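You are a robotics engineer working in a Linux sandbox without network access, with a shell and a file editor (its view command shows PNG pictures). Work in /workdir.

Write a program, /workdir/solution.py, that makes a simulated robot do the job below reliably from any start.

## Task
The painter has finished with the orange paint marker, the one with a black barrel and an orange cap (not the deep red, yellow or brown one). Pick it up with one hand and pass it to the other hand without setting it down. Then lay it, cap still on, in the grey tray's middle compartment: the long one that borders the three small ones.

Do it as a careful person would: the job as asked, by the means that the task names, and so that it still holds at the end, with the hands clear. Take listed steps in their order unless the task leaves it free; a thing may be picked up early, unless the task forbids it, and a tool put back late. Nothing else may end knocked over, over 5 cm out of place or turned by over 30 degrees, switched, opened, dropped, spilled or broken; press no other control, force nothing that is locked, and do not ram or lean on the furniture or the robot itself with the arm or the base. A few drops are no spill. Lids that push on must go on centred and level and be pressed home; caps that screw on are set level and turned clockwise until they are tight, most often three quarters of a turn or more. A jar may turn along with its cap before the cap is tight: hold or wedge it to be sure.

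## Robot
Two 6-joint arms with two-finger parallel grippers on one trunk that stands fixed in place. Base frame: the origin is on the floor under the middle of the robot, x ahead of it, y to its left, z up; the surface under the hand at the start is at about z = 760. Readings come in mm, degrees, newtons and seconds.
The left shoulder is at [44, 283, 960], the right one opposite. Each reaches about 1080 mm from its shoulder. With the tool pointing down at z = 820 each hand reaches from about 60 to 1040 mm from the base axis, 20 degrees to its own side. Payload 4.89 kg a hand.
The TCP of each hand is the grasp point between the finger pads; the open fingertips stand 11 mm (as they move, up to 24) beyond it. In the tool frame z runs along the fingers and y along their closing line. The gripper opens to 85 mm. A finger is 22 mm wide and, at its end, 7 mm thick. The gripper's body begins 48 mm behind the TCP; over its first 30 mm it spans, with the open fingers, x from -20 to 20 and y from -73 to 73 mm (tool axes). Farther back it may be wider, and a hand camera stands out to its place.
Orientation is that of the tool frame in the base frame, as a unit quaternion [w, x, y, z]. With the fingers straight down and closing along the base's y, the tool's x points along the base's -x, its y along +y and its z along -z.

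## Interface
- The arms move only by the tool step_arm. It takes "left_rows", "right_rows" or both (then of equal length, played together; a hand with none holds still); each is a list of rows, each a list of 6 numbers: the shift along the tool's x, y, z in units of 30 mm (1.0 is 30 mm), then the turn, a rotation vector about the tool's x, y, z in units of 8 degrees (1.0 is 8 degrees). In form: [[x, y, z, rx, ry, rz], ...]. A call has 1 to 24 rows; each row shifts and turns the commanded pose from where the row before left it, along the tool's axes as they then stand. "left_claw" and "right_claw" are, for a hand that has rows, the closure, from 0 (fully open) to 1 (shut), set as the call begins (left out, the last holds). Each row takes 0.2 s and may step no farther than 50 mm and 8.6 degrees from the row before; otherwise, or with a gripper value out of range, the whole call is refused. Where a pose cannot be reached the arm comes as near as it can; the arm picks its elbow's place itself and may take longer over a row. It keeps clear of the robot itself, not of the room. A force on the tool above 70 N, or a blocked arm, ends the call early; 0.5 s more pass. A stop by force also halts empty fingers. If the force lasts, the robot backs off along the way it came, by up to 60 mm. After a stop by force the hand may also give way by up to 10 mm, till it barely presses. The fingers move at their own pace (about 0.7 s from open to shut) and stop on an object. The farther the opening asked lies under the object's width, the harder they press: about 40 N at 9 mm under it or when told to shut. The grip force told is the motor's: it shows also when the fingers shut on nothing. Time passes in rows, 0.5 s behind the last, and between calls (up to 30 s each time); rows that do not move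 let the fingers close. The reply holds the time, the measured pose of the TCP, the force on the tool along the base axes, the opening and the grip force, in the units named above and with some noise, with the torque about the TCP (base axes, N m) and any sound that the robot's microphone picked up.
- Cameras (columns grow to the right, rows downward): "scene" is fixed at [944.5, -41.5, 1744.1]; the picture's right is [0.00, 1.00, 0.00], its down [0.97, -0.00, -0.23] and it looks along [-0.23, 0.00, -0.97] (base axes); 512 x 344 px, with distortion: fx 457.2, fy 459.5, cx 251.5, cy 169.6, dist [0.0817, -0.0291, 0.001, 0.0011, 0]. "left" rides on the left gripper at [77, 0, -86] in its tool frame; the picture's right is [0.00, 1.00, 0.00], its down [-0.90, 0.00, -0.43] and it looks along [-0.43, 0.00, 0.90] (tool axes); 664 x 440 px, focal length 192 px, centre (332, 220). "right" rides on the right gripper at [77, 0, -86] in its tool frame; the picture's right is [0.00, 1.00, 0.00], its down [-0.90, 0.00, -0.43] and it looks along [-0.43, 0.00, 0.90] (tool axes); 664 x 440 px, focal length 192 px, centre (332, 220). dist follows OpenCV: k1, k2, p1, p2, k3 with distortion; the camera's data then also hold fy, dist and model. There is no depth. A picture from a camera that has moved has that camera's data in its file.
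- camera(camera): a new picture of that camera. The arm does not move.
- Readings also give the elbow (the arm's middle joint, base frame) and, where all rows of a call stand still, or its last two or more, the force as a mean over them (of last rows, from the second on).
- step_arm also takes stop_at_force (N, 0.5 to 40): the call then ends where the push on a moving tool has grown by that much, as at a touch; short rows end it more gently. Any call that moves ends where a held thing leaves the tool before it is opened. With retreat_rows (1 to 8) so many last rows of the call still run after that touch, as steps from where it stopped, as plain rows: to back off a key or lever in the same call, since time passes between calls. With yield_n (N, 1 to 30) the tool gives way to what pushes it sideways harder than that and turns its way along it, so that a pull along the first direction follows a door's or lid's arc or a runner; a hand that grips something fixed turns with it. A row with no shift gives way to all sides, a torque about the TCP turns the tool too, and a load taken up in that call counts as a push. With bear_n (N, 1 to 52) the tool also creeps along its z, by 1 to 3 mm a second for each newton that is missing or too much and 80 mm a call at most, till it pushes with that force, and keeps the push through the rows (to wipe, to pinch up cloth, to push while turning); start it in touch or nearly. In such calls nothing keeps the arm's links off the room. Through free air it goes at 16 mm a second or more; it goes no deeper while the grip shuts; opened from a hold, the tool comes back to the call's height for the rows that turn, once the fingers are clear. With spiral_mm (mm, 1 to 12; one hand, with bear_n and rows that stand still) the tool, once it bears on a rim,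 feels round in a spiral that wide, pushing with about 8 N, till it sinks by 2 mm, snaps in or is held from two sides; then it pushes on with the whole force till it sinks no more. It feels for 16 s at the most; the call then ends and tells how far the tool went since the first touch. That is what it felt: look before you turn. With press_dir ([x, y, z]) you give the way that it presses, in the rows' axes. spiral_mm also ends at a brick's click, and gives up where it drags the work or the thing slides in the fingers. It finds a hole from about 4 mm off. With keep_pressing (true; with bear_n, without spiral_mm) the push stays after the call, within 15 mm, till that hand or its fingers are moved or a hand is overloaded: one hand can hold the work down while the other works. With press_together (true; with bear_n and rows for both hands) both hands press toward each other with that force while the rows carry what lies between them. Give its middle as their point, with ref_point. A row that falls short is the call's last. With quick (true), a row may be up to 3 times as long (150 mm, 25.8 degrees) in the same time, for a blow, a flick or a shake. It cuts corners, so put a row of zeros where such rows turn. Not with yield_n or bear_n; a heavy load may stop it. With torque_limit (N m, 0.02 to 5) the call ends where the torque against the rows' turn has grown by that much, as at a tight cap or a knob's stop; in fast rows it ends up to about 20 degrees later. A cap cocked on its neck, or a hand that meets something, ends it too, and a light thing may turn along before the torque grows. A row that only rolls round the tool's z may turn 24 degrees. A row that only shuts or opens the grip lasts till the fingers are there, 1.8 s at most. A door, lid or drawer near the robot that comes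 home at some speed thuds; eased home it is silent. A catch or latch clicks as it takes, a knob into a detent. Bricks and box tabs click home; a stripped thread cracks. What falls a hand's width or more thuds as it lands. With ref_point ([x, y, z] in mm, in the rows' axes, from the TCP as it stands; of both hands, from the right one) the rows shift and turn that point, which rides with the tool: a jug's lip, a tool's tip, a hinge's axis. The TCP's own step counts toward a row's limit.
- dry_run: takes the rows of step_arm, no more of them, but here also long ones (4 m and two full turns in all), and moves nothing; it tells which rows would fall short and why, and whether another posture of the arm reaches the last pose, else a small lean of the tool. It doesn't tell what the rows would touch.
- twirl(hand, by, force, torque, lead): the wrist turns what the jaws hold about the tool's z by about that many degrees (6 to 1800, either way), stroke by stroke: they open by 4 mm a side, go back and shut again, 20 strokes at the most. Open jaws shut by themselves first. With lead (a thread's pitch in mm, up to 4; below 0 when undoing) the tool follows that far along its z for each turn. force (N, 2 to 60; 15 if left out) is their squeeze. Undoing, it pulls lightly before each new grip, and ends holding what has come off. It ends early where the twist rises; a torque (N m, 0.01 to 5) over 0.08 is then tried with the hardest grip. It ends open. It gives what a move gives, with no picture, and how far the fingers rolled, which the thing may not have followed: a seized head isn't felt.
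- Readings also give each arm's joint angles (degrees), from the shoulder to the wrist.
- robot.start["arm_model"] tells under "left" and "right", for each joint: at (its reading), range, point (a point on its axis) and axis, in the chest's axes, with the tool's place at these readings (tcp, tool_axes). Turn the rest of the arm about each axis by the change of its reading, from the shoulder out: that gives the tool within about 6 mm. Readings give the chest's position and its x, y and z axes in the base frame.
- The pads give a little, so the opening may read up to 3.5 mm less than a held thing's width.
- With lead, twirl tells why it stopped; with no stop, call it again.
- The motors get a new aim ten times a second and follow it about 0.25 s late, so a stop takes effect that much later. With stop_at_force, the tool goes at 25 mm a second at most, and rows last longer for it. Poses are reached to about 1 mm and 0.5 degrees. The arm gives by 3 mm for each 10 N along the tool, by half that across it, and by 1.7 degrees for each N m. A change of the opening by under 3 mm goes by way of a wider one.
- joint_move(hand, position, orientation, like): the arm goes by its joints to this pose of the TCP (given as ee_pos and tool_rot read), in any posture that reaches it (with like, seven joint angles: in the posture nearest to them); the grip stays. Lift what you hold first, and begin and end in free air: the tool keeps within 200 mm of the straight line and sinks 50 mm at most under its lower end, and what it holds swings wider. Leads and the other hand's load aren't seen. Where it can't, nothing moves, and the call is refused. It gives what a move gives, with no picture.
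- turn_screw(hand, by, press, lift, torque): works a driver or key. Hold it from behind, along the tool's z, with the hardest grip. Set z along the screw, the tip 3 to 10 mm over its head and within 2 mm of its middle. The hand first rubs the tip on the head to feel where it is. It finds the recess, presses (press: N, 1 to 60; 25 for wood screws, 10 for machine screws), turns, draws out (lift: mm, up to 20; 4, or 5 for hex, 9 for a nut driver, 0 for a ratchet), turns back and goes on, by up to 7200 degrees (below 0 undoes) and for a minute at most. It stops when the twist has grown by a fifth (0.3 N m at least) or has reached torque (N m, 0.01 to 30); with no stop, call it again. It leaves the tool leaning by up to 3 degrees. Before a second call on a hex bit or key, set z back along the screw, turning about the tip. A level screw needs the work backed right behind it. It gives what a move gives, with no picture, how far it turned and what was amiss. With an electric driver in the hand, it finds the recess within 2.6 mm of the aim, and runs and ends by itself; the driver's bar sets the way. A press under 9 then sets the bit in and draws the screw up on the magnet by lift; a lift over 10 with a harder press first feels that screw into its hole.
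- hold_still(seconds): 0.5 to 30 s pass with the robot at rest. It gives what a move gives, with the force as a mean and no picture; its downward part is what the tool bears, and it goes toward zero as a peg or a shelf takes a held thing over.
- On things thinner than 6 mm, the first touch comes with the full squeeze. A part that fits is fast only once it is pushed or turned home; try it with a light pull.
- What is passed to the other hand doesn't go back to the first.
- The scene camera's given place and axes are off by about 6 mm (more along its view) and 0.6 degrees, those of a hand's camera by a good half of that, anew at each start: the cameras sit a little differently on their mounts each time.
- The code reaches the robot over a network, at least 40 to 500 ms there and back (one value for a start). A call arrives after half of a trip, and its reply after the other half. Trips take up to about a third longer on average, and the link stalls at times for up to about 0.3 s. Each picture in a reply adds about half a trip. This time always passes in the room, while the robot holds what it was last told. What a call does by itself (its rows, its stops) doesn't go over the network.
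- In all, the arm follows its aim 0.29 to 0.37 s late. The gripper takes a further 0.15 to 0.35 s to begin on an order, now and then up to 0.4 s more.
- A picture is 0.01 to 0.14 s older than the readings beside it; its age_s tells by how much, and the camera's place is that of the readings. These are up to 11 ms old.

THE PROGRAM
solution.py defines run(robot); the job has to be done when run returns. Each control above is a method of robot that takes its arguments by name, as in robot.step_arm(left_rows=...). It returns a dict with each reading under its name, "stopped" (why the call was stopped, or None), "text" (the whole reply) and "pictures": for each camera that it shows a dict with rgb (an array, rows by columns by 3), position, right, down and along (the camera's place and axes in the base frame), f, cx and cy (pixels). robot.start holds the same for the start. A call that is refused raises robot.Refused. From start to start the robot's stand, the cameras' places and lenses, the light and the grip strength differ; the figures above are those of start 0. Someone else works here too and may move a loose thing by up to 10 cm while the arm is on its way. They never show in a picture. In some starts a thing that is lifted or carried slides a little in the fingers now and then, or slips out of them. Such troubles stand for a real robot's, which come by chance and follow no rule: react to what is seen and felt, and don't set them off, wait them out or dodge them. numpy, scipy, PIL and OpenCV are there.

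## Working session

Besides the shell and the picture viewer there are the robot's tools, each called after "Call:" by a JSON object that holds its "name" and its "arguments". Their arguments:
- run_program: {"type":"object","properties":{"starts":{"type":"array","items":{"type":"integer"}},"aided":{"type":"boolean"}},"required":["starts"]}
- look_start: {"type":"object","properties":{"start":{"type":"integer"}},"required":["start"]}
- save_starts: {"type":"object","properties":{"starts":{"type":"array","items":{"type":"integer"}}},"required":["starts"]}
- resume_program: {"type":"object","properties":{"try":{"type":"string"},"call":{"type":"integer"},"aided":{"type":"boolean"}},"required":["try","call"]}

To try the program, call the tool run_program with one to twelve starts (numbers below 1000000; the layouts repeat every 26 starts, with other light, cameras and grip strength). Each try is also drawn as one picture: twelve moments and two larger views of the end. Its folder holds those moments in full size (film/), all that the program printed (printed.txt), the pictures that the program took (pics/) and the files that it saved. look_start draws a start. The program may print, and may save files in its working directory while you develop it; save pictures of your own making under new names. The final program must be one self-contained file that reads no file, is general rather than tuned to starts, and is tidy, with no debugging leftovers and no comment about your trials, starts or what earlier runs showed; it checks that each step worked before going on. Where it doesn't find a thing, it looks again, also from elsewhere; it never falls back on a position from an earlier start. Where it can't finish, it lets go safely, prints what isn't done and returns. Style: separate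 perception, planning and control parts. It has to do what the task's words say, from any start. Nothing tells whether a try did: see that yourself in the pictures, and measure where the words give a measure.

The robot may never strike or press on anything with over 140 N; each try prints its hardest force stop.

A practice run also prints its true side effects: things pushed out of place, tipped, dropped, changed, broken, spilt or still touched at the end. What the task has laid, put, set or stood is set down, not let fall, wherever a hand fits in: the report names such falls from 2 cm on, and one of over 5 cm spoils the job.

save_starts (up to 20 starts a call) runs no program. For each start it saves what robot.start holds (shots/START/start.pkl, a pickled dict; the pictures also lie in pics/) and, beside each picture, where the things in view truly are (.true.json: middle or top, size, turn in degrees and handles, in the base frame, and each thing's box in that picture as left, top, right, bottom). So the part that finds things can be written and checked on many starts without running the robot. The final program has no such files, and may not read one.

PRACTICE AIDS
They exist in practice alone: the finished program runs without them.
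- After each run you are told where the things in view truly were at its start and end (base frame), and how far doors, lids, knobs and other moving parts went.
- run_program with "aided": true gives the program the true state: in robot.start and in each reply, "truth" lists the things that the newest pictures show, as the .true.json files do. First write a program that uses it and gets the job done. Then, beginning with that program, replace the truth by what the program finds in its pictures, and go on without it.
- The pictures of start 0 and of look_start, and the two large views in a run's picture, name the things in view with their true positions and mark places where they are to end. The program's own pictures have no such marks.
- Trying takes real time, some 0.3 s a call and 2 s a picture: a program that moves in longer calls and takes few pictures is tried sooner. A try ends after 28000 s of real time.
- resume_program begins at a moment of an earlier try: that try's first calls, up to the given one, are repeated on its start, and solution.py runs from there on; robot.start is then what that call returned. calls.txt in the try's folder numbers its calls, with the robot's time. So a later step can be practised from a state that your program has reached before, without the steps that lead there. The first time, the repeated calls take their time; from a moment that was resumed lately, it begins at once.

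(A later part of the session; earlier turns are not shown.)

```bash
cd /workdir && ls && wc -l src/* && cat src/a_head.py src/b_perception.py
```

```text
dev
pics
runs
shots
solution.py
src
start0
  167 src/a_head.py
  388 src/b_perception.py
  107 src/c_planning.py
  116 src/d_control.py
  269 src/e_job.py
 1047 total
"""Pick up the orange paint marker, pass it to the other hand and lay it in the tray.

Lengths are in mm and angles in degrees, in the robot's base frame unless said otherwise.
The file has four parts: perception, planning, control, and the job that strings them together.
"""
from dataclasses import dataclass, replace

import cv2
import numpy as np
from scipy.optimize import least_squares
from scipy.spatial.transform import Rotation

TABLE_Z = 760.0
UP = np.array([0.0, 0.0, 1.0])

# The marker. Stations are distances from its tail, towards the cap.
BARREL_RADIUS = 6.1
CAP_RADIUS = 7.2
RING_STATION = 16.5
CAP_START, CAP_MIDDLE, MARKER_LENGTH = 90.0, 110.0, 130.0
LYING_Z = TABLE_Z + 7.0

# The tray, in its own frame: x along the long compartments, y away from the three small ones.
TRAY_HALF_LENGTH, TRAY_HALF_WIDTH = 120.0, 95.0
TRAY_RIM_WIDTH = 6.5
TRAY_FLOOR_Z, TRAY_TOP_Z = TABLE_Z + 4.0, TABLE_Z + 35.0
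LONG_DIVIDERS_Y = (-9.5, 42.0)
CROSS_DIVIDERS_X = (-38.0, 38.0)
COMPARTMENT_HALF_LENGTH = 106.0

# The gripper, while it is nearly shut.
FINGER_REACH = 24.0
FULL_OPENING = 85.0


def direction(heading):
    """The level unit vector that is turned by `heading` from the base's x axis."""
    return np.array([np.cos(np.radians(heading)), np.sin(np.radians(heading)), 0.0])


def heading_of(vector):
    return float(np.degrees(np.arctan2(vector[1], vector[0])))


def nearest_turn(angle, reference):
    """`angle`, give or take whole turns, as near to `reference` as it can be."""
    return reference + (angle - reference + 180.0) % 360.0 - 180.0


def unit(vector):
    return vector / np.linalg.norm(vector)


def at_height(point, z):
    return np.array([point[0], point[1], z], float)


@dataclass(frozen=True)
class Pose:
    """A pose of the tool.

    With all angles zero the fingers point down and the hand's camera is on the robot's side.
    `heading` turns the hand about the vertical, `roll` about its heading, and `lean` tips the
    fingers ahead, about their closing line.
    """
    point: np.ndarray
    heading: float = 0.0
    lean: float = 0.0
    roll: float = 0.0

    @classmethod
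    def of(cls, point, rotation, near_heading):
        heading, roll, pitch = rotation.as_euler("ZXY", degrees=True)
        return cls(point, nearest_turn(heading, near_heading), nearest_turn(180.0 - pitch, 0.0), roll)

    @property
    def angles(self):
        return np.array([self.heading, self.lean, self.roll])

    @property
    def rotation(self):
        return Rotation.from_euler("ZXY", [self.heading, self.roll, 180.0 - self.lean], degrees=True)

    @property
    def axes(self):
        return self.rotation.as_matrix()

    def shifted(self, offset):
        return replace(self, point=self.point + offset)

    def backed_off(self, distance):
        return self.shifted(-distance * self.axes[:, 2])

    def withdrawn_to(self, z):
        """Raised to the height `z` at least, in the plane of the pads."""
        closing = self.axes[:, 1]
        way = UP - closing[2] * closing
        return self.shifted(way * max(z - self.point[2], 0.0) / way[2])

    def towards(self, other, share):
        return Pose(self.point + share * (other.point - self.point),
                    *(self.angles + share * (other.angles - self.angles)))

    def gap_to(self, other):
        """The distance and, roughly, the turn between two poses."""
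        return np.linalg.norm(other.point - self.point), np.linalg.norm(other.angles - self.angles)


@dataclass(frozen=True)
class Marker:
    tail: np.ndarray
    axis: np.ndarray

    def at(self, station):
        return self.tail + np.multiply.outer(station, self.axis)

    @property
    def ends(self):
        return self.at(np.array([0.0, MARKER_LENGTH]))

    def distance_to(self, other):
        return float(np.linalg.norm(self.ends - other.ends, axis=1).max())


@dataclass(frozen=True)
class Grip:
    """How the marker sits between the pads.

    It crosses their middle at `station`, `depth` behind the fingertips. `sense` is 1 if the cap
    points away from the hand's camera, else -1. `lean` is the hand's when the marker is level.
    """
    station: float
    sense: int
    lean: float = 0.0
    depth: float = 6.0

    @classmethod
    def of(cls, marker, pose):
        tail, axis = (marker.tail - pose.point) @ pose.axes, marker.axis @ pose.axes
        sense, station = (1 if axis[0] < 0 else -1), -tail[0] / axis[0]
        lean = np.degrees(np.arctan2(sense * axis[2], -sense * axis[0]))
        return cls(station, sense, lean, FINGER_REACH - tail[2] - station * axis[2])

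    def marker(self, pose):
        """Where the marker is when the hand is at `pose`."""
        lean = np.radians(self.lean)
        axis = pose.axes @ [-np.cos(lean), 0.0, np.sin(lean)] * self.sense
        return Marker(pose.backed_off(self.depth - FINGER_REACH).point - self.station * axis, axis)


@dataclass(frozen=True)
class Tray:
    centre: np.ndarray
    heading: float

    def local(self, points):
        """The x and y of `points` in the tray's frame."""
        axes = np.array([direction(self.heading), direction(self.heading + 90.0)])
        return (points - self.centre) @ axes.T

    @property
    def compartment(self):
        """The middle of the floor of the long compartment next to the small ones."""
        aside = np.mean(LONG_DIVIDERS_Y) * direction(self.heading + 90.0)
        return at_height(self.centre + aside, TRAY_FLOOR_Z)


# ----------------------------------------------------------------------------------------------
# Perception
# ----------------------------------------------------------------------------------------------

class View:
    """A picture with the geometry of its camera.

    `mount` corrects the camera's stated place: a shift and a turn, both in its own axes.
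    """

    def __init__(self, picture, on_hand, mount=np.zeros(6)):
        self.picture, self.on_hand = picture, on_hand
        self.rgb = np.asarray(picture["rgb"])
        stated = np.array([picture["right"], picture["down"], picture["along"]], float).T
        self.origin = np.array(picture["position"], float) + stated @ mount[:3]
        self.axes = stated @ Rotation.from_rotvec(mount[3:], degrees=True).as_matrix()
        self.focal = np.array([picture["f"], picture.get("fy", picture["f"])], float)
        self.centre = np.array([picture["cx"], picture["cy"]], float)
        self.dist = np.array(picture.get("dist", np.zeros(5)), float)

    def _distortion(self, flat):
        k1, k2, p1, p2, k3 = self.dist
        x, y = np.clip(flat[..., 0], -1, 1), np.clip(flat[..., 1], -1, 1)
        r2 = x * x + y * y
        radial = r2 * (k1 + r2 * (k2 + r2 * k3))
        return np.stack([x * radial + 2 * p1 * x * y + p2 * (r2 + 2 * x * x),
                         y * radial + 2 * p2 * x * y + p1 * (r2 + 2 * y * y)], -1)

    def project(self, points):
        local = (points - self.origin) @ self.axes
        flat = local[..., :2] / np.maximum(local[..., 2:], 1e-3)
        if self.dist.any():
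            flat = flat + self._distortion(flat)
        return flat * self.focal + self.centre

    def on_level(self, pixels, z):
        """Where the rays through `pixels` meet the level `z`."""
        flat = seen = (pixels - self.centre) / self.focal
        for _ in range(4 if self.dist.any() else 0):
            flat = seen - self._distortion(flat)
        rays = np.concatenate([flat, np.ones_like(flat[..., :1])], -1) @ self.axes.T
        return self.origin + rays * (z - self.origin[2]) / np.minimum(rays[..., 2:], -1e-3)

    def is_open(self, pixels):
        """Which pixels lie in the picture and can't be covered by the camera's own gripper."""
        height, width = self.rgb.shape[:2]
        inside = np.all((pixels >= 1) & (pixels <= [width - 2, height - 2]), -1)
        if self.on_hand:
            flat = (pixels - self.centre) / self.focal
            inside &= flat[..., 1] < 0.04 + 0.6 * np.maximum(np.abs(flat[..., 0]) - 0.47, 0.0)
        return inside

    def sample(self, image, points):
        """The values of `image` at a 2D array of points; NaN where they aren't in open view."""
        pixels = self.project(points)
        values = cv2.remap(image.astype(np.float32), np.clip(pixels, -9, 9999).astype(np.float32),
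                           None, cv2.INTER_LINEAR)
        values[~self.is_open(pixels)] = np.nan
        return values

    @property
    def log_brightness(self):
        return np.log(cv2.cvtColor(self.rgb, cv2.COLOR_RGB2GRAY) + 10.0)


def level_grid(centre, half_size, step):
    """A square, level grid of points around `centre`: x grows with the row, y with the column."""
    ticks = np.arange(-int(half_size / step), int(half_size / step) + 1) * step
    x, y = np.meshgrid(ticks, ticks, indexing="ij")
    return centre + np.stack([x, y, np.zeros_like(x)], -1)


def barest_spot(view, spots):
    """Of `spots`, the one around which the table is plainest."""
    def clutter(spot):
        top = view.sample(view.log_brightness, level_grid(at_height(spot, TABLE_Z), 100, 4.0))
        return np.std(np.nan_to_num(top, nan=0.0))
    return min(spots, key=clutter)


# --- How a hand's camera sits on its mount

def table_texture(view, grid):
    """The table as seen from straight above, at even contrast, and where that can be trusted."""
    top = view.sample(view.log_brightness, grid)
    steep = np.linalg.norm((grid - view.origin)[..., :2], axis=-1) < 1.5 * (view.origin[2] - TABLE_Z)
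    trusted = cv2.erode((np.isfinite(top) & steep).astype(np.uint8), np.ones((29, 29)))
    top = np.nan_to_num(top, nan=4.0)
    detail = cv2.GaussianBlur(top, (0, 0), 1.5) - cv2.GaussianBlur(top, (0, 0), 7)
    detail /= np.sqrt(cv2.GaussianBlur(detail * detail, (0, 0), 9) + 4e-4)
    return np.clip(128 + 50 * detail, 0, 255).astype(np.uint8), trusted


def match_table_spots(first, second, grid):
    """The pixels at which two views show the same spots of the table."""
    (top_a, trusted_a), (top_b, trusted_b) = table_texture(first, grid), table_texture(second, grid)
    spots = cv2.goodFeaturesToTrack(top_a, 150, 0.05, 12, mask=trusted_a & trusted_b, blockSize=9)
    if spots is None:
        return np.zeros((0, 2)), np.zeros((0, 2))
    window = dict(winSize=(25, 25), maxLevel=1)
    there, found, _ = cv2.calcOpticalFlowPyrLK(top_a, top_b, spots, None, **window)
    back, refound, _ = cv2.calcOpticalFlowPyrLK(top_b, top_a, there, None, **window)
    good = (found & refound).ravel().astype(bool) & (np.linalg.norm(back - spots, axis=-1).ravel() < 0.4)

    def points(cells):
        return grid[0, 0] + np.pad(cells[good, 0, ::-1], ((0, 0), (0, 1)))

    return first.project(points(spots)), second.project(points(there))


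def estimate_mount(pictures, table_spot):
    """The mount correction that makes pictures from several poses agree; None if none does."""
    grid = level_grid(table_spot, 260, 1.0)
    views = [View(picture, True) for picture in pictures]
    matches = [(i, j, *match_table_spots(views[i], views[j], grid))
               for i in range(len(views)) for j in range(i)]

    def mismatch(mount):
        moved = [View(picture, True, mount) for picture in pictures]
        return np.concatenate([moved[j].project(moved[i].on_level(a, TABLE_Z)) - b
                               for i, j, a, b in matches])

    def residuals(mount):
        return np.r_[mismatch(mount).ravel(), mount[:3] / 6.0, mount[3:] / 0.6]

    mount = np.zeros(6)
    for loss in ("soft_l1", "cauchy"):
        mount = least_squares(residuals, mount, loss=loss, f_scale=0.5).x
    agreeing = np.linalg.norm(mismatch(mount), axis=1) < 1.0
    return mount if agreeing.sum() >= max(40, 0.5 * len(agreeing)) else None


# --- The marker: an orange cap, a black barrel and an orange ring near the tail

OUTLINE_NORMALS = np.array([direction(angle)[:2] for angle in range(0, 360, 15)]).T


@dataclass(frozen=True)
class Patch:
    """A connected patch of pixels that have the cap's hue.

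    It is a `fringe` if it is only the edge of something red or yellow.
    """
    centre: np.ndarray
    extent: np.ndarray
    area: int
    colour: np.ndarray
    fringe: bool

    @property
    def hue(self):
        return hue_of(self.colour)

    @property
    def saturation(self):
        return 1.0 - self.colour[2] / self.colour[0]


@dataclass(frozen=True)
class Sighting:
    view: View
    cap: Patch
    ring: Patch = None


def hue_of(rgb):
    """0 for pure red, 1 for pure yellow."""
    return (rgb[..., 1] - rgb[..., 2]) / np.maximum(rgb[..., 0] - rgb[..., 2], 1.0)


def without_colour_cast(rgb):
    """The picture with its dark parts, the table and the grippers, made neutral."""
    rgb = rgb.astype(np.float32)
    brightest = rgb.max(-1)
    dark = np.median(rgb[(brightest > 15) & (brightest <= max(np.median(brightest), 90))], axis=0)
    return rgb * np.clip(dark[0] / np.maximum(dark, 1.0), 0.9, 1.4).astype(np.float32)


def orange_patches(view):
    rgb = without_colour_cast(view.rgb)
    chroma = rgb[..., 0] - rgb[..., 2]
    hue = hue_of(cv2.GaussianBlur(rgb, (0, 0), 0.7))
    warm = (chroma > 20) & (chroma > 0.3 * rgb[..., 0])
    orange = warm & (hue > 0.08) & (hue < 0.36)
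    _, warm_labels, warm_boxes, _ = cv2.connectedComponentsWithStats(warm.astype(np.uint8))
    _, labels, boxes, _ = cv2.connectedComponentsWithStats(orange.astype(np.uint8))
    patches = []
    for label in 1 + np.flatnonzero(boxes[1:, cv2.CC_STAT_AREA] >= 3):
        left, top, width, height, area = boxes[label]
        box = np.s_[top:top + height, left:left + width]
        warm_area = warm_boxes[warm_labels[box][labels[box] == label][0], cv2.CC_STAT_AREA]
        strength = np.where(labels[box] == label, chroma[box], 0)
        peak = np.percentile(strength[strength > 0], 80)
        body = (strength > 0.45 * peak).astype(np.uint8)
        trimmed = cv2.morphologyEx(np.pad(body, 1), cv2.MORPH_OPEN, np.ones((3, 3)))[1:-1, 1:-1]
        rows, columns = np.nonzero(trimmed if trimmed.sum() > max(30, 0.7 * body.sum()) else body)
        pixels = np.c_[columns + left, rows + top]
        patches.append(Patch(centre=np.average(pixels, axis=0, weights=strength[rows, columns]),
                             extent=(pixels @ OUTLINE_NORMALS).max(0) + 0.4, area=len(pixels),
                             colour=np.median(rgb[box][strength >= 0.85 * peak], axis=0),
                             fringe=area < 0.4 * warm_area))
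    return patches


def cap_outline(marker, view):
    """Pixels round the cap's tip, and round the half of its mouth that the barrel doesn't hide."""
    side = unit(np.cross(marker.axis, view.origin - marker.tail))
    circle = OUTLINE_NORMALS.T @ np.array([side, np.cross(side, marker.axis)])
    return view.project(np.r_[marker.at(CAP_START) + CAP_RADIUS * circle[:len(circle) // 2 + 1],
                              marker.at(MARKER_LENGTH) + 0.9 * CAP_RADIUS * circle])


def surface_pixel(marker, view, station):
    """The pixel at the middle of what `view` shows of the barrel at `station`."""
    towards = view.origin - marker.at(station)
    outwards = unit(towards - (towards @ marker.axis) * marker.axis)
    return view.project(marker.at(station) + 0.75 * BARREL_RADIUS * outwards)


def cap_misfit(marker, sighting):
    return sighting.cap.extent - (cap_outline(marker, sighting.view) @ OUTLINE_NORMALS).max(0)


def fit_marker(sightings, guess, constraints):
    """The marker that best explains the sightings and keeps `constraints(marker)` small."""
    def build(change):
        axis = unit(guess.axis + change[3:] / 100.0)
        return Marker(guess.at(CAP_MIDDLE) + change[:3] - CAP_MIDDLE * axis, axis)

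    def residuals(change):
        marker = build(change)
        parts = [constraints(marker), change / 200.0]
        for sighting in sightings:
            parts.append(0.5 * cap_misfit(marker, sighting))
            if sighting.ring is not None:
                miss = sighting.ring.centre - surface_pixel(marker, sighting.view, RING_STATION)
                parts.append(np.tile(0.7 * miss, 4))
        return np.concatenate(parts)

    return build(least_squares(residuals, np.zeros(6), loss="soft_l1", max_nfev=40).x)


def lies_on_table(marker):
    return np.array([(marker.at(MARKER_LENGTH / 2)[2] - LYING_Z) / 3.0, marker.axis[2] / 0.015])


def lies_between_pads(expected, pose):
    """Constraints for a marker that a hand at `pose` holds, somewhere near `expected`."""
    def constraints(marker):
        aside = (marker.ends - pose.point) @ pose.axes[:, 1]
        return np.r_[aside / 0.7, (marker.ends - expected.ends).ravel() / 25.0]
    return constraints


def outline_error(marker, sighting):
    """How badly the cap's outline is met, as a share of the cap's width in the picture."""
    view = sighting.view
    width = 2 * CAP_RADIUS * view.focal[0] / ((marker.at(CAP_MIDDLE) - view.origin) @ view.axes[:, 2])
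    return float(np.mean(np.abs(cap_misfit(marker, sighting))) / (abs(width) + 3.0))


def has_dark_barrel(marker, sighting):
    stations = np.linspace(RING_STATION + 8, CAP_START - 8, 12)
    pixels = np.array([surface_pixel(marker, sighting.view, station) for station in stations])
    brightness = sighting.view.rgb.max(-1).astype(np.float32)
    values = cv2.remap(brightness, pixels[None].astype(np.float32), None, cv2.INTER_LINEAR)
    return np.percentile(values, 30) < 0.4 * sighting.cap.colour[0]


def is_cap_coloured(patch):
    """Vivid orange: neither the red cap's hue nor the brown cap's dullness."""
    return 0.11 < patch.hue < 0.3 and patch.saturation > 0.62 and patch.colour[0] > 160


def find_lying_marker(view):
    """The marker as it lies in `view`, with its sighting; None if cap and ring aren't both seen."""
    patches = orange_patches(view)
    best, best_cost = None, np.inf
    for cap in (patch for patch in patches if patch.area >= 25 and is_cap_coloured(patch)):
        cap_point = view.on_level(cap.centre, LYING_Z)
        for ring in (patch for patch in patches if patch.area < 0.5 * cap.area and not patch.fringe):
            span = cap_point - view.on_level(ring.centre, LYING_Z)
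            if not 0.7 < np.linalg.norm(span) / (CAP_MIDDLE - RING_STATION) < 1.6:
                continue
            sighting = Sighting(view, cap, ring)
            guess = Marker(cap_point - CAP_MIDDLE * unit(span), unit(span))
            marker = fit_marker([sighting], guess, lies_on_table)
            error = outline_error(marker, sighting)
            ring_miss = np.linalg.norm(ring.centre - surface_pixel(marker, view, RING_STATION))
            lift = marker.at(MARKER_LENGTH / 2)[2] - LYING_Z
            cost = error + 0.03 * ring_miss + 0.001 * abs(lift)
            if cost < min(best_cost, 0.2) and -15 < lift < 50 and has_dark_barrel(marker, sighting):
                best, best_cost = (marker, sighting), cost
    return best


def patch_near(view, patches, marker, station, slack):
    """The patch that lies within `slack` mm of where `view` should show `station`; or None."""
    pixel = surface_pixel(marker, view, station)
    limit = slack * view.focal[0] / np.linalg.norm(marker.at(station) - view.origin)
    close = [patch for patch in patches if np.linalg.norm(patch.centre - pixel) < limit]
    return min(close, key=lambda patch: np.linalg.norm(patch.centre - pixel), default=None)


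def shows_marker_at(view, marker):
    """Whether the ring or the cap is where it should be. The gripper may hide either."""
    patches = [patch for patch in orange_patches(view) if not patch.fringe]
    return any(patch_near(view, patches, marker, station, slack) is not None
               for station, slack in ((RING_STATION, 6.0), (CAP_MIDDLE, 10.0)))


def find_held_marker(view, expected, pose):
    """The marker in a hand at `pose`, where it may have slid from `expected`; or None."""
    patches = [patch for patch in orange_patches(view) if 0.1 < patch.hue < 0.32]
    area = cv2.contourArea(cv2.convexHull(cap_outline(expected, view).astype(np.float32)))
    caps = [patch for patch in patches if 0.2 * area < patch.area < 5 * area and patch.saturation > 0.55]
    cap = patch_near(view, caps, expected, CAP_MIDDLE, 60.0)
    if cap is None:
        return None
    sighting = Sighting(view, cap)
    marker = fit_marker([sighting], expected, lies_between_pads(expected, pose))
    return marker if outline_error(marker, sighting) < 0.12 else None


# --- The tray: a light rim and four dividers, matched as a line drawing

def tray_lines():
    """Each line as (axis it runs along, offset across it, start, end, outward side or 0)."""
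    end_rim, side_rim = TRAY_HALF_LENGTH - TRAY_RIM_WIDTH / 2, TRAY_HALF_WIDTH - TRAY_RIM_WIDTH / 2
    lines = [(0, side * side_rim, -100, 100, side) for side in (-1, 1)]
    lines += [(1, side * end_rim, -75, 75, side) for side in (-1, 1)]
    lines += [(0, y, -100, 100, 0) for y in LONG_DIVIDERS_Y]
    return lines + [(1, x, -75, LONG_DIVIDERS_Y[0] - 3, 0) for x in CROSS_DIVIDERS_X]


def tray_scores(top, step):
    """For each cell of a top view: how well a tray fits that is centred there, along the rows."""
    total, seen, length = np.zeros_like(top), np.zeros_like(top), 0.0
    for axis, offset, start, end, outward in tray_lines():
        def slid(image, distance, along):
            return np.roll(image, -int(round(distance / step)), axis=along)

        def brighter_than(distance, scale):
            return np.tanh(np.maximum(top - slid(top, distance, 1 - axis), 0) / scale)

        if outward:
            response = np.sqrt(brighter_than(6 * outward, 0.8) * brighter_than(-6 * outward, 0.25))
        else:
            response = np.minimum(brighter_than(5, 0.2), brighter_than(-5, 0.2))
        cells = int((end - start) / step) | 1
        kernel = (1, cells) if axis == 0 else (cells, 1)
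        for store, values in ((total, np.nan_to_num(response)), (seen, np.isfinite(response))):
            summed = cv2.boxFilter(values.astype(np.float32), -1, kernel, normalize=False)
            store += slid(slid(summed, offset, 1 - axis), (start + end) / 2, axis)
        length += cells
    return total / np.maximum(seen, 0.45 * length)


def match_tray(view, centre, reach, headings, step):
    """The best fitting tray within `reach` of `centre`, and its score from 0 to 1."""
    centre = at_height(centre, TRAY_TOP_Z - 1.5)
    top = view.sample(view.log_brightness, level_grid(centre, reach + 165, step))
    middle, span = len(top) // 2, int(reach / step)
    best_score, best = -1.0, None
    for heading in headings:
        turn = cv2.getRotationMatrix2D((middle, middle), -heading, 1.0)
        scores = tray_scores(cv2.warpAffine(top, turn, top.shape, borderValue=np.nan), step)
        window = scores[middle - span:middle + span + 1, middle - span:middle + span + 1]
        row, column = np.unravel_index(np.argmax(window), window.shape)
        if window[row, column] > best_score:
            shift = (row - span) * direction(heading) + (column - span) * direction(heading + 90)
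            best_score, best = float(window[row, column]), Tray(centre + step * shift, float(heading))
    return best, best_score


def refine_tray(view, tray):
    """The tray close to where it is believed to be, and its score."""
    turns = np.arange(-4, 4.1, 1.0)
    tray, _ = match_tray(view, tray.centre, 20, np.r_[turns, turns + 180] + tray.heading, 1.5)
    return match_tray(view, tray.centre, 4, tray.heading + np.arange(-1, 1.1, 0.25), 0.5)


def find_tray(view, centre, reach):
    """The tray anywhere within `reach` of `centre`, and its score."""
    tray, _ = match_tray(view, centre, reach, np.arange(-90, 90, 4), 3.0)
    return refine_tray(view, tray)
```

```bash
cd /workdir && cat src/c_planning.py src/d_control.py
```

```text
# ----------------------------------------------------------------------------------------------
# Planning. `side` is 1 for the left hand and -1 for the right.
# ----------------------------------------------------------------------------------------------

SHOULDER_X, SHOULDER_Y = 44.0, 283.0
WRIST_RANGE = 168.0

TRAVEL_Z = TABLE_Z + 120.0      # of an empty hand's TCP
CARRY_Z = TRAY_TOP_Z + 20.0     # of the marker: clear of the tray, and not far to fall
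HOVER_HEIGHTS = (100.0, 45.0)

# The hands meet in a V about the marker, so that their bodies stay apart.
HAND_OVER_ROLL, HAND_OVER_LEAN, HAND_OVER_SPACING, HAND_OVER_DEPTH = 45.0, 25.0, 55.0, 9.0
LAYING_LEANS = (12.0, 32.0)     # the wrist stays on the robot's side, the camera above the rim


def neutral_heading(side, point):
    """The heading at which the wrist is in the middle of its range."""
    return heading_of(point - np.array([SHOULDER_X, side * SHOULDER_Y, 0.0]))


def grip_pose(side, marker, grip, roll=0.0):
    """The pose in which a hand holds `marker` with `grip`, as nearly as its wrist allows."""
    spot, ahead = marker.at(grip.station), grip.sense * marker.axis
    neutral = neutral_heading(side, spot)
    heading = neutral + np.clip(nearest_turn(heading_of(ahead) - neutral, 0.0), -WRIST_RANGE, WRIST_RANGE)
    slope = Rotation.from_rotvec(np.arcsin(ahead[2]) * direction(heading - 90.0))
    pose = Pose.of(spot, slope * Pose(spot, heading, grip.lean, roll).rotation, heading)
    return pose.backed_off(FINGER_REACH - grip.depth)


def giver_grips(side, marker):
    """Grips by the tail, which leave the rest of the barrel to the other hand; best first."""
    return [Grip(station, 1, lean) for lean in (0.0, 12.0) for station in (15.0, 6.0, 22.0)]


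def taker_grips(side, marker):
    """Grips with which the marker can be laid in the tray; best first."""
    outwards = direction(neutral_heading(side, marker.tail))
    sense = 1 if marker.axis @ outwards > 0 else -1
    return [Grip(MARKER_LENGTH / 2 - sense * offset, sense, LAYING_LEANS[0]) for offset in (7, -10, 45)]


def park_pose(side):
    return Pose(np.array([500.0, side * 330.0, TABLE_Z + 170.0]))


def calibration_spot(side):
    return np.array([620.0, side * 230.0, TABLE_Z])


def calibration_poses(side):
    """Three looks at the same patch of the table."""
    above = calibration_spot(side) + 140.0 * UP
    return [Pose(above, -45.0), Pose(above + [40.0, 0.0, 0.0], 0.0, 25.0), Pose(above, 45.0)]


def sweep_poses(side):
    """Looks over a hand's half of the table, with the wrist kept back from what stands on it."""
    return [Pose(np.array([x, side * y, TABLE_Z + 200.0]), 0.0, lean)
            for x, lean in ((780.0, 22.0), (580.0, 0.0)) for y in (60.0, 280.0)]


def tray_heading(side, tray):
    """The way along the tray's compartments that leads away from the robot."""
    neutral = neutral_heading(side, tray.centre)
    return neutral + nearest_turn(2.0 * (tray.heading - neutral), 0.0) / 2.0


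def tray_survey_pose(side, tray):
    heading = tray_heading(side, tray)
    return Pose(at_height(tray.centre - 100.0 * direction(heading), TABLE_Z + 150.0), heading, 28.0)


def hand_over_spots(side):
    return [np.array([x, side * y, CARRY_Z]) for x in (560.0, 600.0) for y in (40.0, 80.0, 120.0)]


def offer_pose(side, grip, spot):
    """The giver holds the marker level at `spot`, with its cap towards the other hand."""
    axis = direction(-90.0 * side)
    return grip_pose(side, Marker(spot - 0.5 * MARKER_LENGTH * axis, axis), grip, -side * HAND_OVER_ROLL)


def taking_grip(giver_grip):
    return Grip(giver_grip.station + HAND_OVER_SPACING, -1, HAND_OVER_LEAN, HAND_OVER_DEPTH)


def taking_pose(side, marker, grip):
    return grip_pose(side, marker, grip, side * HAND_OVER_ROLL)


def laying_pose(side, tray, grip, z):
    """The marker is at the height `z`, along the middle of the compartment, in its nearer part."""
    ahead = direction(tray_heading(side, tray))
    middle = at_height(tray.compartment, z) - (COMPARTMENT_HALF_LENGTH - MARKER_LENGTH / 2 - 20.0) * ahead
    marker = Marker(middle - 0.5 * MARKER_LENGTH * grip.sense * ahead, grip.sense * ahead)
    return grip_pose(side, marker, replace(grip, lean=np.clip(grip.lean, *LAYING_LEANS)))


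def lies_in_compartment(marker, tray):
    along, across = tray.local(marker.ends).T
    return bool(np.all(np.abs(along) < COMPARTMENT_HALF_LENGTH + 8.0)
                and np.all((across > LONG_DIVIDERS_Y[0]) & (across < LONG_DIVIDERS_Y[1]))
                and np.all(marker.ends[:, 2] < TRAY_FLOOR_Z + 20.0))


# ----------------------------------------------------------------------------------------------
# Control
# ----------------------------------------------------------------------------------------------

SHIFT_UNIT, TURN_UNIT, MOST_ROWS = 30.0, 8.0, 24
HOLDING_WIDTHS = (9.0, 17.0)
TOUCH_FORCE = 4.0
# Fingers that shut in one go would flick the marker's far end against its neighbours.
CLOSING_STEPS = (2 * BARREL_RADIUS + 3.3, 2 * BARREL_RADIUS + 0.1, 2 * BARREL_RADIUS - 3.1, 0.0)


class Trouble(Exception):
    """The job can't go on."""


class Setback(Exception):
    """A step went wrong, and may be tried again."""


def rows_along(path, step, turn_step=6.0):
    """The rows of step_arm that lead from the first pose of `path` through the others."""
    poses = path[:1]
    for start, end in zip(path, path[1:]):
        distance, turn = start.gap_to(end)
        count = int(np.ceil(max(distance / step, turn / turn_step)))
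        poses += [start.towards(end, (index + 1) / count) for index in range(count)]
    rows = [np.r_[(after.point - before.point) @ before.axes / SHIFT_UNIT,
                  (before.rotation.inv() * after.rotation).as_rotvec(degrees=True) / TURN_UNIT].tolist()
            for before, after in zip(poses, poses[1:])]
    return rows or [[0.0] * 6]


class Hand:
    """An arm with its gripper and camera. Both hands share one dict of the newest readings."""

    def __init__(self, robot, name, readings):
        self.robot, self.name, self.readings = robot, name, readings
        self.side = 1 if name == "left" else -1
        self.mount = np.zeros(6)
        self.grip = None
        self.aim = Pose(np.zeros(3))
        self.aim = self.pose

    @property
    def pose(self):
        w, x, y, z = self.readings[f"{self.name}_tool_rot"]
        point = np.array(self.readings[f"{self.name}_ee_pos"], float)
        return Pose.of(point, Rotation.from_quat([x, y, z, w]), self.aim.heading)

    @property
    def holds_marker(self):
        return HOLDING_WIDTHS[0] < self.readings[f"{self.name}_grip_width"] < HOLDING_WIDTHS[1]

    def look(self):
        return View(self.robot.camera(camera=self.name)["pictures"][self.name], True, self.mount)

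    def can_reach(self, *path):
        rows = rows_along([self.aim, *path], step=300.0, turn_step=30.0)
        return "fall short" not in self.robot.dry_run(**{f"{self.name}_rows": rows})["text"]

    def check_grip(self):
        if self.grip is not None and not self.holds_marker:
            self.grip = None
            raise Setback(f"the marker slipped out of the {self.name} hand")

    def _step(self, rows, opening=None, **options):
        options[f"{self.name}_rows"] = rows
        if opening is not None:
            options[f"{self.name}_claw"] = 1.0 - opening / FULL_OPENING
        self.readings.update(self.robot.step_arm(**options))
        return self.readings["stopped"]

    def _follow(self, path, step, **options):
        """Runs the path and keeps track of the commanded pose; tells why it was stopped, if it was."""
        rows = rows_along([self.aim, *path], step)
        self.aim, stopped = path[-1], None
        while rows and not stopped:
            stopped = self._step(rows[:MOST_ROWS], **options)
            rows = rows[MOST_ROWS:]
        distance, turn = self.aim.gap_to(self.pose)
        self.aim = self.aim.towards(self.pose, 1.0 if stopped or distance > 6 or turn > 3 else 0.3)
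        if stopped and self.grip is not None:
            self.readings.update(self.robot.hold_still(seconds=0.5))
        self.check_grip()
        return stopped

    def move(self, *path, step=35.0, opening=None):
        """Goes through the poses of `path`, which lead through free air."""
        stopped = self._follow(list(path), step, opening=opening)
        if stopped:
            raise Setback(f"the {self.name} arm was {stopped}")

    def feel_to(self, pose, force=TOUCH_FORCE):
        """Goes slowly to `pose`; tells whether a touch ended the move."""
        return bool(self._follow([pose], 5.0, stop_at_force=force))

    def travel(self, pose, opening=None):
        """Goes to `pose`, high enough to clear what lies on the table."""
        self.move(self.aim.withdrawn_to(TRAVEL_Z), pose.withdrawn_to(TRAVEL_Z), pose, opening=opening)

    def park(self):
        if self.aim.gap_to(park_pose(self.side))[0] > 20.0:
            self.travel(park_pose(self.side))

    def close_on(self, grip):
        """Shuts the fingers; tells whether they now hold the marker."""
        for opening in CLOSING_STEPS:
            self._step([[0.0] * 6], opening=opening)
        self.grip = grip if self.holds_marker else None
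        return self.holds_marker

    def release(self, opening):
        self.grip = None
        self._step([[0.0] * 6], opening=opening)
```

```bash
cd /workdir && cat src/e_job.py; cat dev/build.sh; cat dev/log.py; cat dev/summ.py
```

```text
# ----------------------------------------------------------------------------------------------
# The job
# ----------------------------------------------------------------------------------------------

ATTEMPTS = 12
PICK_OPENING, TAKING_OPENING, RELEASE_OPENING = 28.0, 34.0, 18.0
TRAY_SEEN, TRAY_WELL_SEEN = 0.42, 0.55
WORKSPACE_CENTRE, WORKSPACE_REACH = np.array([750.0, 0.0, TABLE_Z]), 420.0


class Job:
    def __init__(self, robot):
        self.robot = robot
        readings = dict(robot.start)
        self.hands = [Hand(robot, name, readings) for name in ("left", "right")]
        self.marker = None      # where it lies, while that is known
        self.tray = None
        self.failed_grips = []
        self.to_do = ["pass the marker from hand to hand", "lay it in the tray", "take the hands away"]

    def do(self):
        for hand in self.hands:
            self.calibrate(hand)
        self.tray, self.marker = self.search_tray(), self.search_marker()
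        giver, taker = self.hands if self.marker.tail[1] > self.tray.centre[1] else self.hands[::-1]
        self.survey_tray(taker)
        self.keep_trying(self.pick_and_pass, giver, taker)
        self.keep_trying(self.put_away, taker)
        self.keep_trying(self.park_free_hands)

    def keep_trying(self, step, *hands):
        for _ in range(ATTEMPTS):
            try:
                if step(*hands):
                    self.to_do.pop(0)
                    return
            except Setback as setback:
                print(f"Trying again, as {setback}.")
        raise Trouble(f"{ATTEMPTS} attempts failed")

    def park_free_hands(self):
        for hand in self.hands:
            if hand.grip is None:
                hand.park()
        return True

    # --- Looking

    def scene(self):
        return View(self.robot.camera(camera="scene")["pictures"]["scene"], False)

    def calibrate(self, hand):
        pictures = []
        for pose in calibration_poses(hand.side):
            hand.travel(pose, FULL_OPENING)
            pictures.append(hand.look().picture)
        mount = estimate_mount(pictures, calibration_spot(hand.side))
        if mount is not None:
            hand.mount = mount

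    def views_of_table(self):
        """The fixed camera's view, then one after another from the free hands, and all once more."""
        for _ in range(2):
            self.park_free_hands()
            yield self.scene()
            for hand in [hand for hand in self.hands if hand.grip is None]:
                for pose in sweep_poses(hand.side):
                    hand.travel(pose, FULL_OPENING)
                    yield hand.look()
                hand.park()

    def search_marker(self):
        for view in self.views_of_table():
            found = find_lying_marker(view)
            if found is not None:
                self.park_free_hands()
                return found[0]
        raise Trouble("the orange marker is nowhere to be seen")

    def search_tray(self):
        for view in self.views_of_table():
            tray, score = find_tray(view, WORKSPACE_CENTRE, WORKSPACE_REACH)
            if score > TRAY_SEEN:
                self.park_free_hands()
                return tray
        raise Trouble("the tray is nowhere to be seen")

    def update_tray(self, view):
        """Measures the tray in `view`, where it was or near by; tells whether it shows."""
        tray, score = refine_tray(view, self.tray)
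        if score < TRAY_WELL_SEEN:
            tray, score = max((tray, score), find_tray(view, self.tray.centre, 130.0), key=lambda m: m[1])
        if score > TRAY_SEEN:
            self.tray = tray
        return score > TRAY_SEEN

    def survey_tray(self, hand):
        """Measures the tray from near by, and returns the view."""
        for _ in range(3):
            hand.travel(tray_survey_pose(hand.side, self.tray))
            view = hand.look()
            if self.update_tray(view):
                return view
            hand.park()
            self.tray = self.search_tray()
        raise Trouble("the tray can't be made out from near by")

    def measure_grip(self, holder, view):
        """Updates how the marker sits in `holder`; tells whether `view` shows it there."""
        holder.check_grip()
        marker = find_held_marker(view, holder.grip.marker(holder.pose), holder.pose)
        if marker is not None:
            holder.grip = Grip.of(marker, holder.pose)
        return marker is not None

    # --- Picking up

    def choose_grip(self, hand, plan_grips):
        for grip in sorted(plan_grips(hand.side, self.marker), key=self.failed_grips.count):
            pose = grip_pose(hand.side, self.marker, grip)
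            if hand.can_reach(pose.withdrawn_to(pose.point[2] + HOVER_HEIGHTS[0]), pose):
                return grip
        raise Trouble(f"the marker is out of the {hand.name} hand's reach")

    def home_in(self, hand, plan_grips):
        """Comes down over the marker, measuring it on the way. Returns the grip to take."""
        self.marker = self.marker or self.search_marker()
        grip, sightings = self.choose_grip(hand, plan_grips), []
        for height in HOVER_HEIGHTS:
            pose = grip_pose(hand.side, self.marker, grip)
            if sightings:
                hand.move(pose.withdrawn_to(pose.point[2] + height), step=20.0, opening=PICK_OPENING)
            else:
                hand.travel(pose.withdrawn_to(pose.point[2] + height), FULL_OPENING)
            expected = self.marker
            self.marker, sighting = find_lying_marker(hand.look()) or (None, None)
            if self.marker is None or self.marker.distance_to(expected) > (15.0 if sightings else 40.0):
                raise Setback("the marker isn't where it was seen")
            sightings.append(sighting)
            self.marker = fit_marker(sightings, self.marker, lies_on_table)
        return grip

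    def grasp(self, hand, grip):
        """Feels down till the fingertips touch what the marker lies on, shuts them and lifts."""
        marker = self.marker
        pose = grip_pose(hand.side, marker, replace(grip, depth=12.0))
        hand.move(pose.withdrawn_to(pose.point[2] + 32.0), step=15.0)
        if hand.feel_to(pose):
            hand.move(hand.aim.shifted(1.0 * UP))
        reached = Grip.of(marker, hand.pose)
        if reached.depth < 1.0:
            self.failed_grips.append(grip)
            raise Setback("something is in the fingers' way")
        if not shows_marker_at(hand.look(), marker):
            raise Setback("the marker isn't between the fingers")
        if not hand.close_on(reached):
            hand.release(PICK_OPENING)
            self.failed_grips.append(grip)
            raise Setback("the fingers missed the marker")
        self.marker = None
        hand.move(hand.aim.withdrawn_to(hand.aim.point[2] + CARRY_Z - marker.ends[:, 2].min()), step=12.0)

    # --- Passing

    def pick_and_pass(self, giver, taker):
        if taker.grip is None:
            taker.park()
            if giver.grip is None:
                self.grasp(giver, self.home_in(giver, giver_grips))
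            table = View(self.robot.start["pictures"]["scene"], False)
            spot = barest_spot(table, hand_over_spots(giver.side))
            giver.move(offer_pose(giver.side, giver.grip, spot), step=30.0)
            self.take_hold(giver, taker)
        giver.release(TAKING_OPENING)
        taker.check_grip()
        giver.park()
        return True

    def take_hold(self, giver, taker):
        def target():
            return taking_pose(taker.side, giver.grip.marker(giver.pose), taking_grip(giver.grip))

        taker.travel(target().backed_off(120.0), TAKING_OPENING)
        for distance in (70.0, 35.0):
            taker.move(target().backed_off(distance), step=20.0)
            if not self.measure_grip(giver, taker.look()):
                raise Setback("the cap doesn't show where it should be")
        taker.move(target().backed_off(28.0))
        taker.feel_to(target())
        giver.check_grip()
        grip = Grip.of(giver.grip.marker(giver.pose), taker.pose)
        if grip.depth < 3.0 or not taker.close_on(grip):
            taker.release(TAKING_OPENING)
            raise Setback(f"the {taker.name} hand didn't get hold of the marker")

    # --- Laying down

    def put_away(self, hand):
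        if hand.grip is None:
            if self.lies_in_place(hand):
                return True
            grip = self.home_in(hand, taker_grips)
            if lies_in_compartment(self.marker, self.tray):
                return True
            self.grasp(hand, grip)
        self.align_over_compartment(hand)
        self.lay(hand)
        return self.lies_in_place(hand)

    def align_over_compartment(self, hand):
        def target():
            return laying_pose(hand.side, self.tray, hand.grip, CARRY_Z)

        self.measure_grip(hand, hand.look())
        hand.move(target().shifted(-130.0 * direction(target().heading)), target(), step=30.0)
        for _ in range(5):
            view = hand.look()
            self.measure_grip(hand, view)
            if not self.update_tray(view):
                self.survey_tray(hand)
                hand.travel(target())
                continue
            distance, turn = hand.pose.gap_to(target())
            if distance < 7.0 and turn < 4.0:
                return
            hand.move(target(), step=20.0)
        raise Setback("the hand doesn't get over the compartment")

    def lay(self, hand):
        above = laying_pose(hand.side, self.tray, hand.grip, CARRY_Z)
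        hand.move(above.shifted(-4.0 * UP))
        hand.feel_to(laying_pose(hand.side, self.tray, hand.grip, TRAY_FLOOR_Z))
        if hand.grip.marker(hand.pose).at(MARKER_LENGTH / 2)[2] > TRAY_FLOOR_Z + CAP_RADIUS + 15.0:
            hand.move(above, step=12.0)
            raise Setback("the hand met something above the compartment's floor")
        hand.release(RELEASE_OPENING)
        hand.move(above, step=12.0)

    def lies_in_place(self, hand):
        """Looks whether the marker, with its cap on, lies in the compartment."""
        self.marker, _ = find_lying_marker(self.survey_tray(hand)) or (None, None)
        return self.marker is not None and lies_in_compartment(self.marker, self.tray)

    # --- Giving up

    def let_go_safely(self):
        """Takes both hands out of the way; one that holds the marker sets it down first."""
        for hand in sorted(self.hands, key=lambda hand: hand.grip is not None):
            try:
                if hand.grip is not None:
                    height = hand.grip.marker(hand.pose).ends[:, 2].min() - TABLE_Z
                    hand.feel_to(hand.aim.shifted(-height * UP))
                    hand.release(RELEASE_OPENING)
                hand.park()
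            except (Setback, self.robot.Refused) as setback:
                print(f"The {hand.name} hand didn't get clear, as {setback}.")


def run(robot):
    job = Job(robot)
    try:
        job.do()
    except (Trouble, Setback, robot.Refused) as trouble:
        job.let_go_safely()
        print(f"Stopped, as {trouble}. Not done: {', '.join(job.to_do)}.")
    else:
        print("Done: the orange marker lies in the tray's middle compartment.")
#!/bin/bash
cd /workdir
cat src/a_head.py src/b_perception.py src/c_planning.py src/d_control.py src/e_job.py > dev/clean.py
cat dev/clean.py "$@" > solution.py
python -c "import ast;ast.parse(open('solution.py').read())"


# ---- dev logging
import time as _time, functools as _ft, pickle as _pk
np.set_printoptions(suppress=True, linewidth=220, precision=1)
_T = {}
_F = open('log.txt', 'w')
def _p(*a):
    print(*a, file=_F, flush=True)
def _tm():
    if 'orange paint marker' not in _T or 'orange marker cap' not in _T: return None
    b, c = np.array(_T['orange paint marker']['centre']), np.array(_T['orange marker cap']['centre'])
    a = unit(c - b); return Marker(b - 61.5 * a, a)
def _g(g): return None if g is None else 'G(s%.1f %+d l%.1f d%.1f)' % (g.station, g.sense, g.lean, g.depth)
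class _R:
    def __init__(s, robot): s.r = robot; s.start = robot.start; s.Refused = robot.Refused; s.n = 0; s.job = None; s.pn = 0
    def __getattr__(s, name):
        def call(**kw):
            s.n += 1
            r = getattr(s.r, name)(**kw)
            old = {k: v['centre'] for k, v in _T.items()}
            _T.update({t['name']: t for t in r.get('truth', []) or [] if 'centre' in t})
            if name == 'camera':
                s.pn += 1
                m = _tm(); o = []
                if m is not None:
                    o += ['TRUE tail', m.tail, 'h%.0f sl%.0f' % (heading_of(m.axis), np.degrees(np.arcsin(m.axis[2])))]
                    o += [h.name + ' ' + _g(Grip.of(m, h.pose)) for h in s.job.hands if h.grip is not None]
                if 'marker tray' in _T: o += ['tray', _T['marker tray']['centre'], _T['marker tray']['yaw']]
                _p('  #%d cam %s p%d' % (s.n, kw['camera'], s.pn), *o)
                hd = [h for h in s.job.hands if h.name == kw['camera']]
                _pk.dump(dict(pic=r['pictures'][kw['camera']], cam=kw['camera'], mount=hd[0].mount if hd else None, truth=dict(_T), readings={k: v for k, v in s.job.hands[0].readings.items() if k not in ('pictures', 'truth', 'arm_model')}), open('p%02d.pkl' % s.pn, 'wb'))
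            elif name == 'dry_run':
                _p('  #%d dry' % s.n, r['text'][:150])
            else:
                h = 'left' if 'left_rows' in kw else 'right'
                _p('  #%d %s %s n%d t%.1f' % (s.n, name, h, len(kw.get(h + '_rows', [])), r['clock']), r[h + '_ee_pos'], 'w', r['left_grip_width'], r['right_grip_width'], 'F', r[h + '_force'], 'j7 %.0f' % r[h + '_joint angles'][-1],
                   (r['stopped'] or '')[:130], [l[:150] for l in r['text'].split('\n') if not l.startswith(('left', 'right', 'chest', 'clock', 'stopped'))] or '')
            mv = [(k, old[k], v['centre']) for k, v in _T.items() if k in old and (not any(h.grip for h in s.job.hands) or 'orange' not in k) and np.linalg.norm(np.subtract(old[k], v['centre'])) > 1.5]
            if mv: _p('      MOVED #%d' % s.n, mv)
            return r
        return call
def _wrap(cls, name, show):
    f = getattr(cls, name)
    def w(self, *a, **k):
        _p('>', name, *[getattr(x, 'name', _g(x) if isinstance(x, Grip) else '') for x in a])
        try: r = f(self, *a, **k)
        except Exception as e: _p('<! ', name, repr(e)); raise
        _p('<', name, r if isinstance(r, (bool, np.bool_)) else '', *show(self, *a)); return r
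    setattr(cls, name, w)
def _mk(j, *a): return ['marker', None] if j.marker is None else ['tail', j.marker.tail, 'h%.0f sl%.0f' % (heading_of(j.marker.axis), np.degrees(np.arcsin(j.marker.axis[2])))]
for _n, _s in dict(calibrate=lambda j, h: [np.round(h.mount, 2).tolist()], home_in=_mk, lies_in_place=_mk, grasp=lambda j, h, *a: [_g(h.grip)], measure_grip=lambda j, h, *a: [_g(h.grip)],
                   update_tray=lambda j, *a: [j.tray.centre, j.tray.heading], search_marker=lambda *a: [], search_tray=lambda *a: [], take_hold=lambda j, g, t: [_g(t.grip)], lay=lambda *a: []).items():
    if hasattr(Job, _n): _wrap(Job, _n, _s)
_rt = refine_tray
def refine_tray(view, tray):
    r = _rt(view, tray); _p('    refine_tray %.2f' % r[1], r[0].centre, r[0].heading); return r
_init = Job.__init__
def _i(self, robot): _init(self, robot); robot.job = self
Job.__init__ = _i
_run = run
def run(robot):
    r = _R(robot); t0 = _time.process_time()
    _run(r); print('calls', r.n, 'pics', r.pn, 'cpu %.0f' % (_time.process_time() - t0), 'clock', r.job.hands[0].readings['clock'])
import sys,re,glob
for d in sorted(glob.glob('runs/%s_start*'%sys.argv[1]),key=lambda d:int(d.split('start')[1])):
    L=open(d+'/log.txt').read().split('\n'); o=[]
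    for l in L:
        if 'MOVED' in l:
            ms=re.findall(r"\('([^']+)', \[([^\]]+)\], \[([^\]]+)\]\)",l)
            o+=['%s %s%s'%(l.split()[1],n[:10]+n[-3:],[round(float(y)-float(x)) for x,y in zip(a.split(','),b.split(','))]) for n,a,b in ms if not n.endswith('cap')]
        if l.startswith('<!'): o.append(l[:110])
    gs=[re.sub(r'[G()+]','',re.search(r'(left|right) G\([^)]*\)',l).group(0)[0]+re.search(r'G\([^)]*\)',l).group(0)).replace(' 1 ',' ').replace(' -1 ',' ') for l in L if 'TRUE' in l and ' G(' in l]
    print(d.split('_')[1],gs,*o)
```

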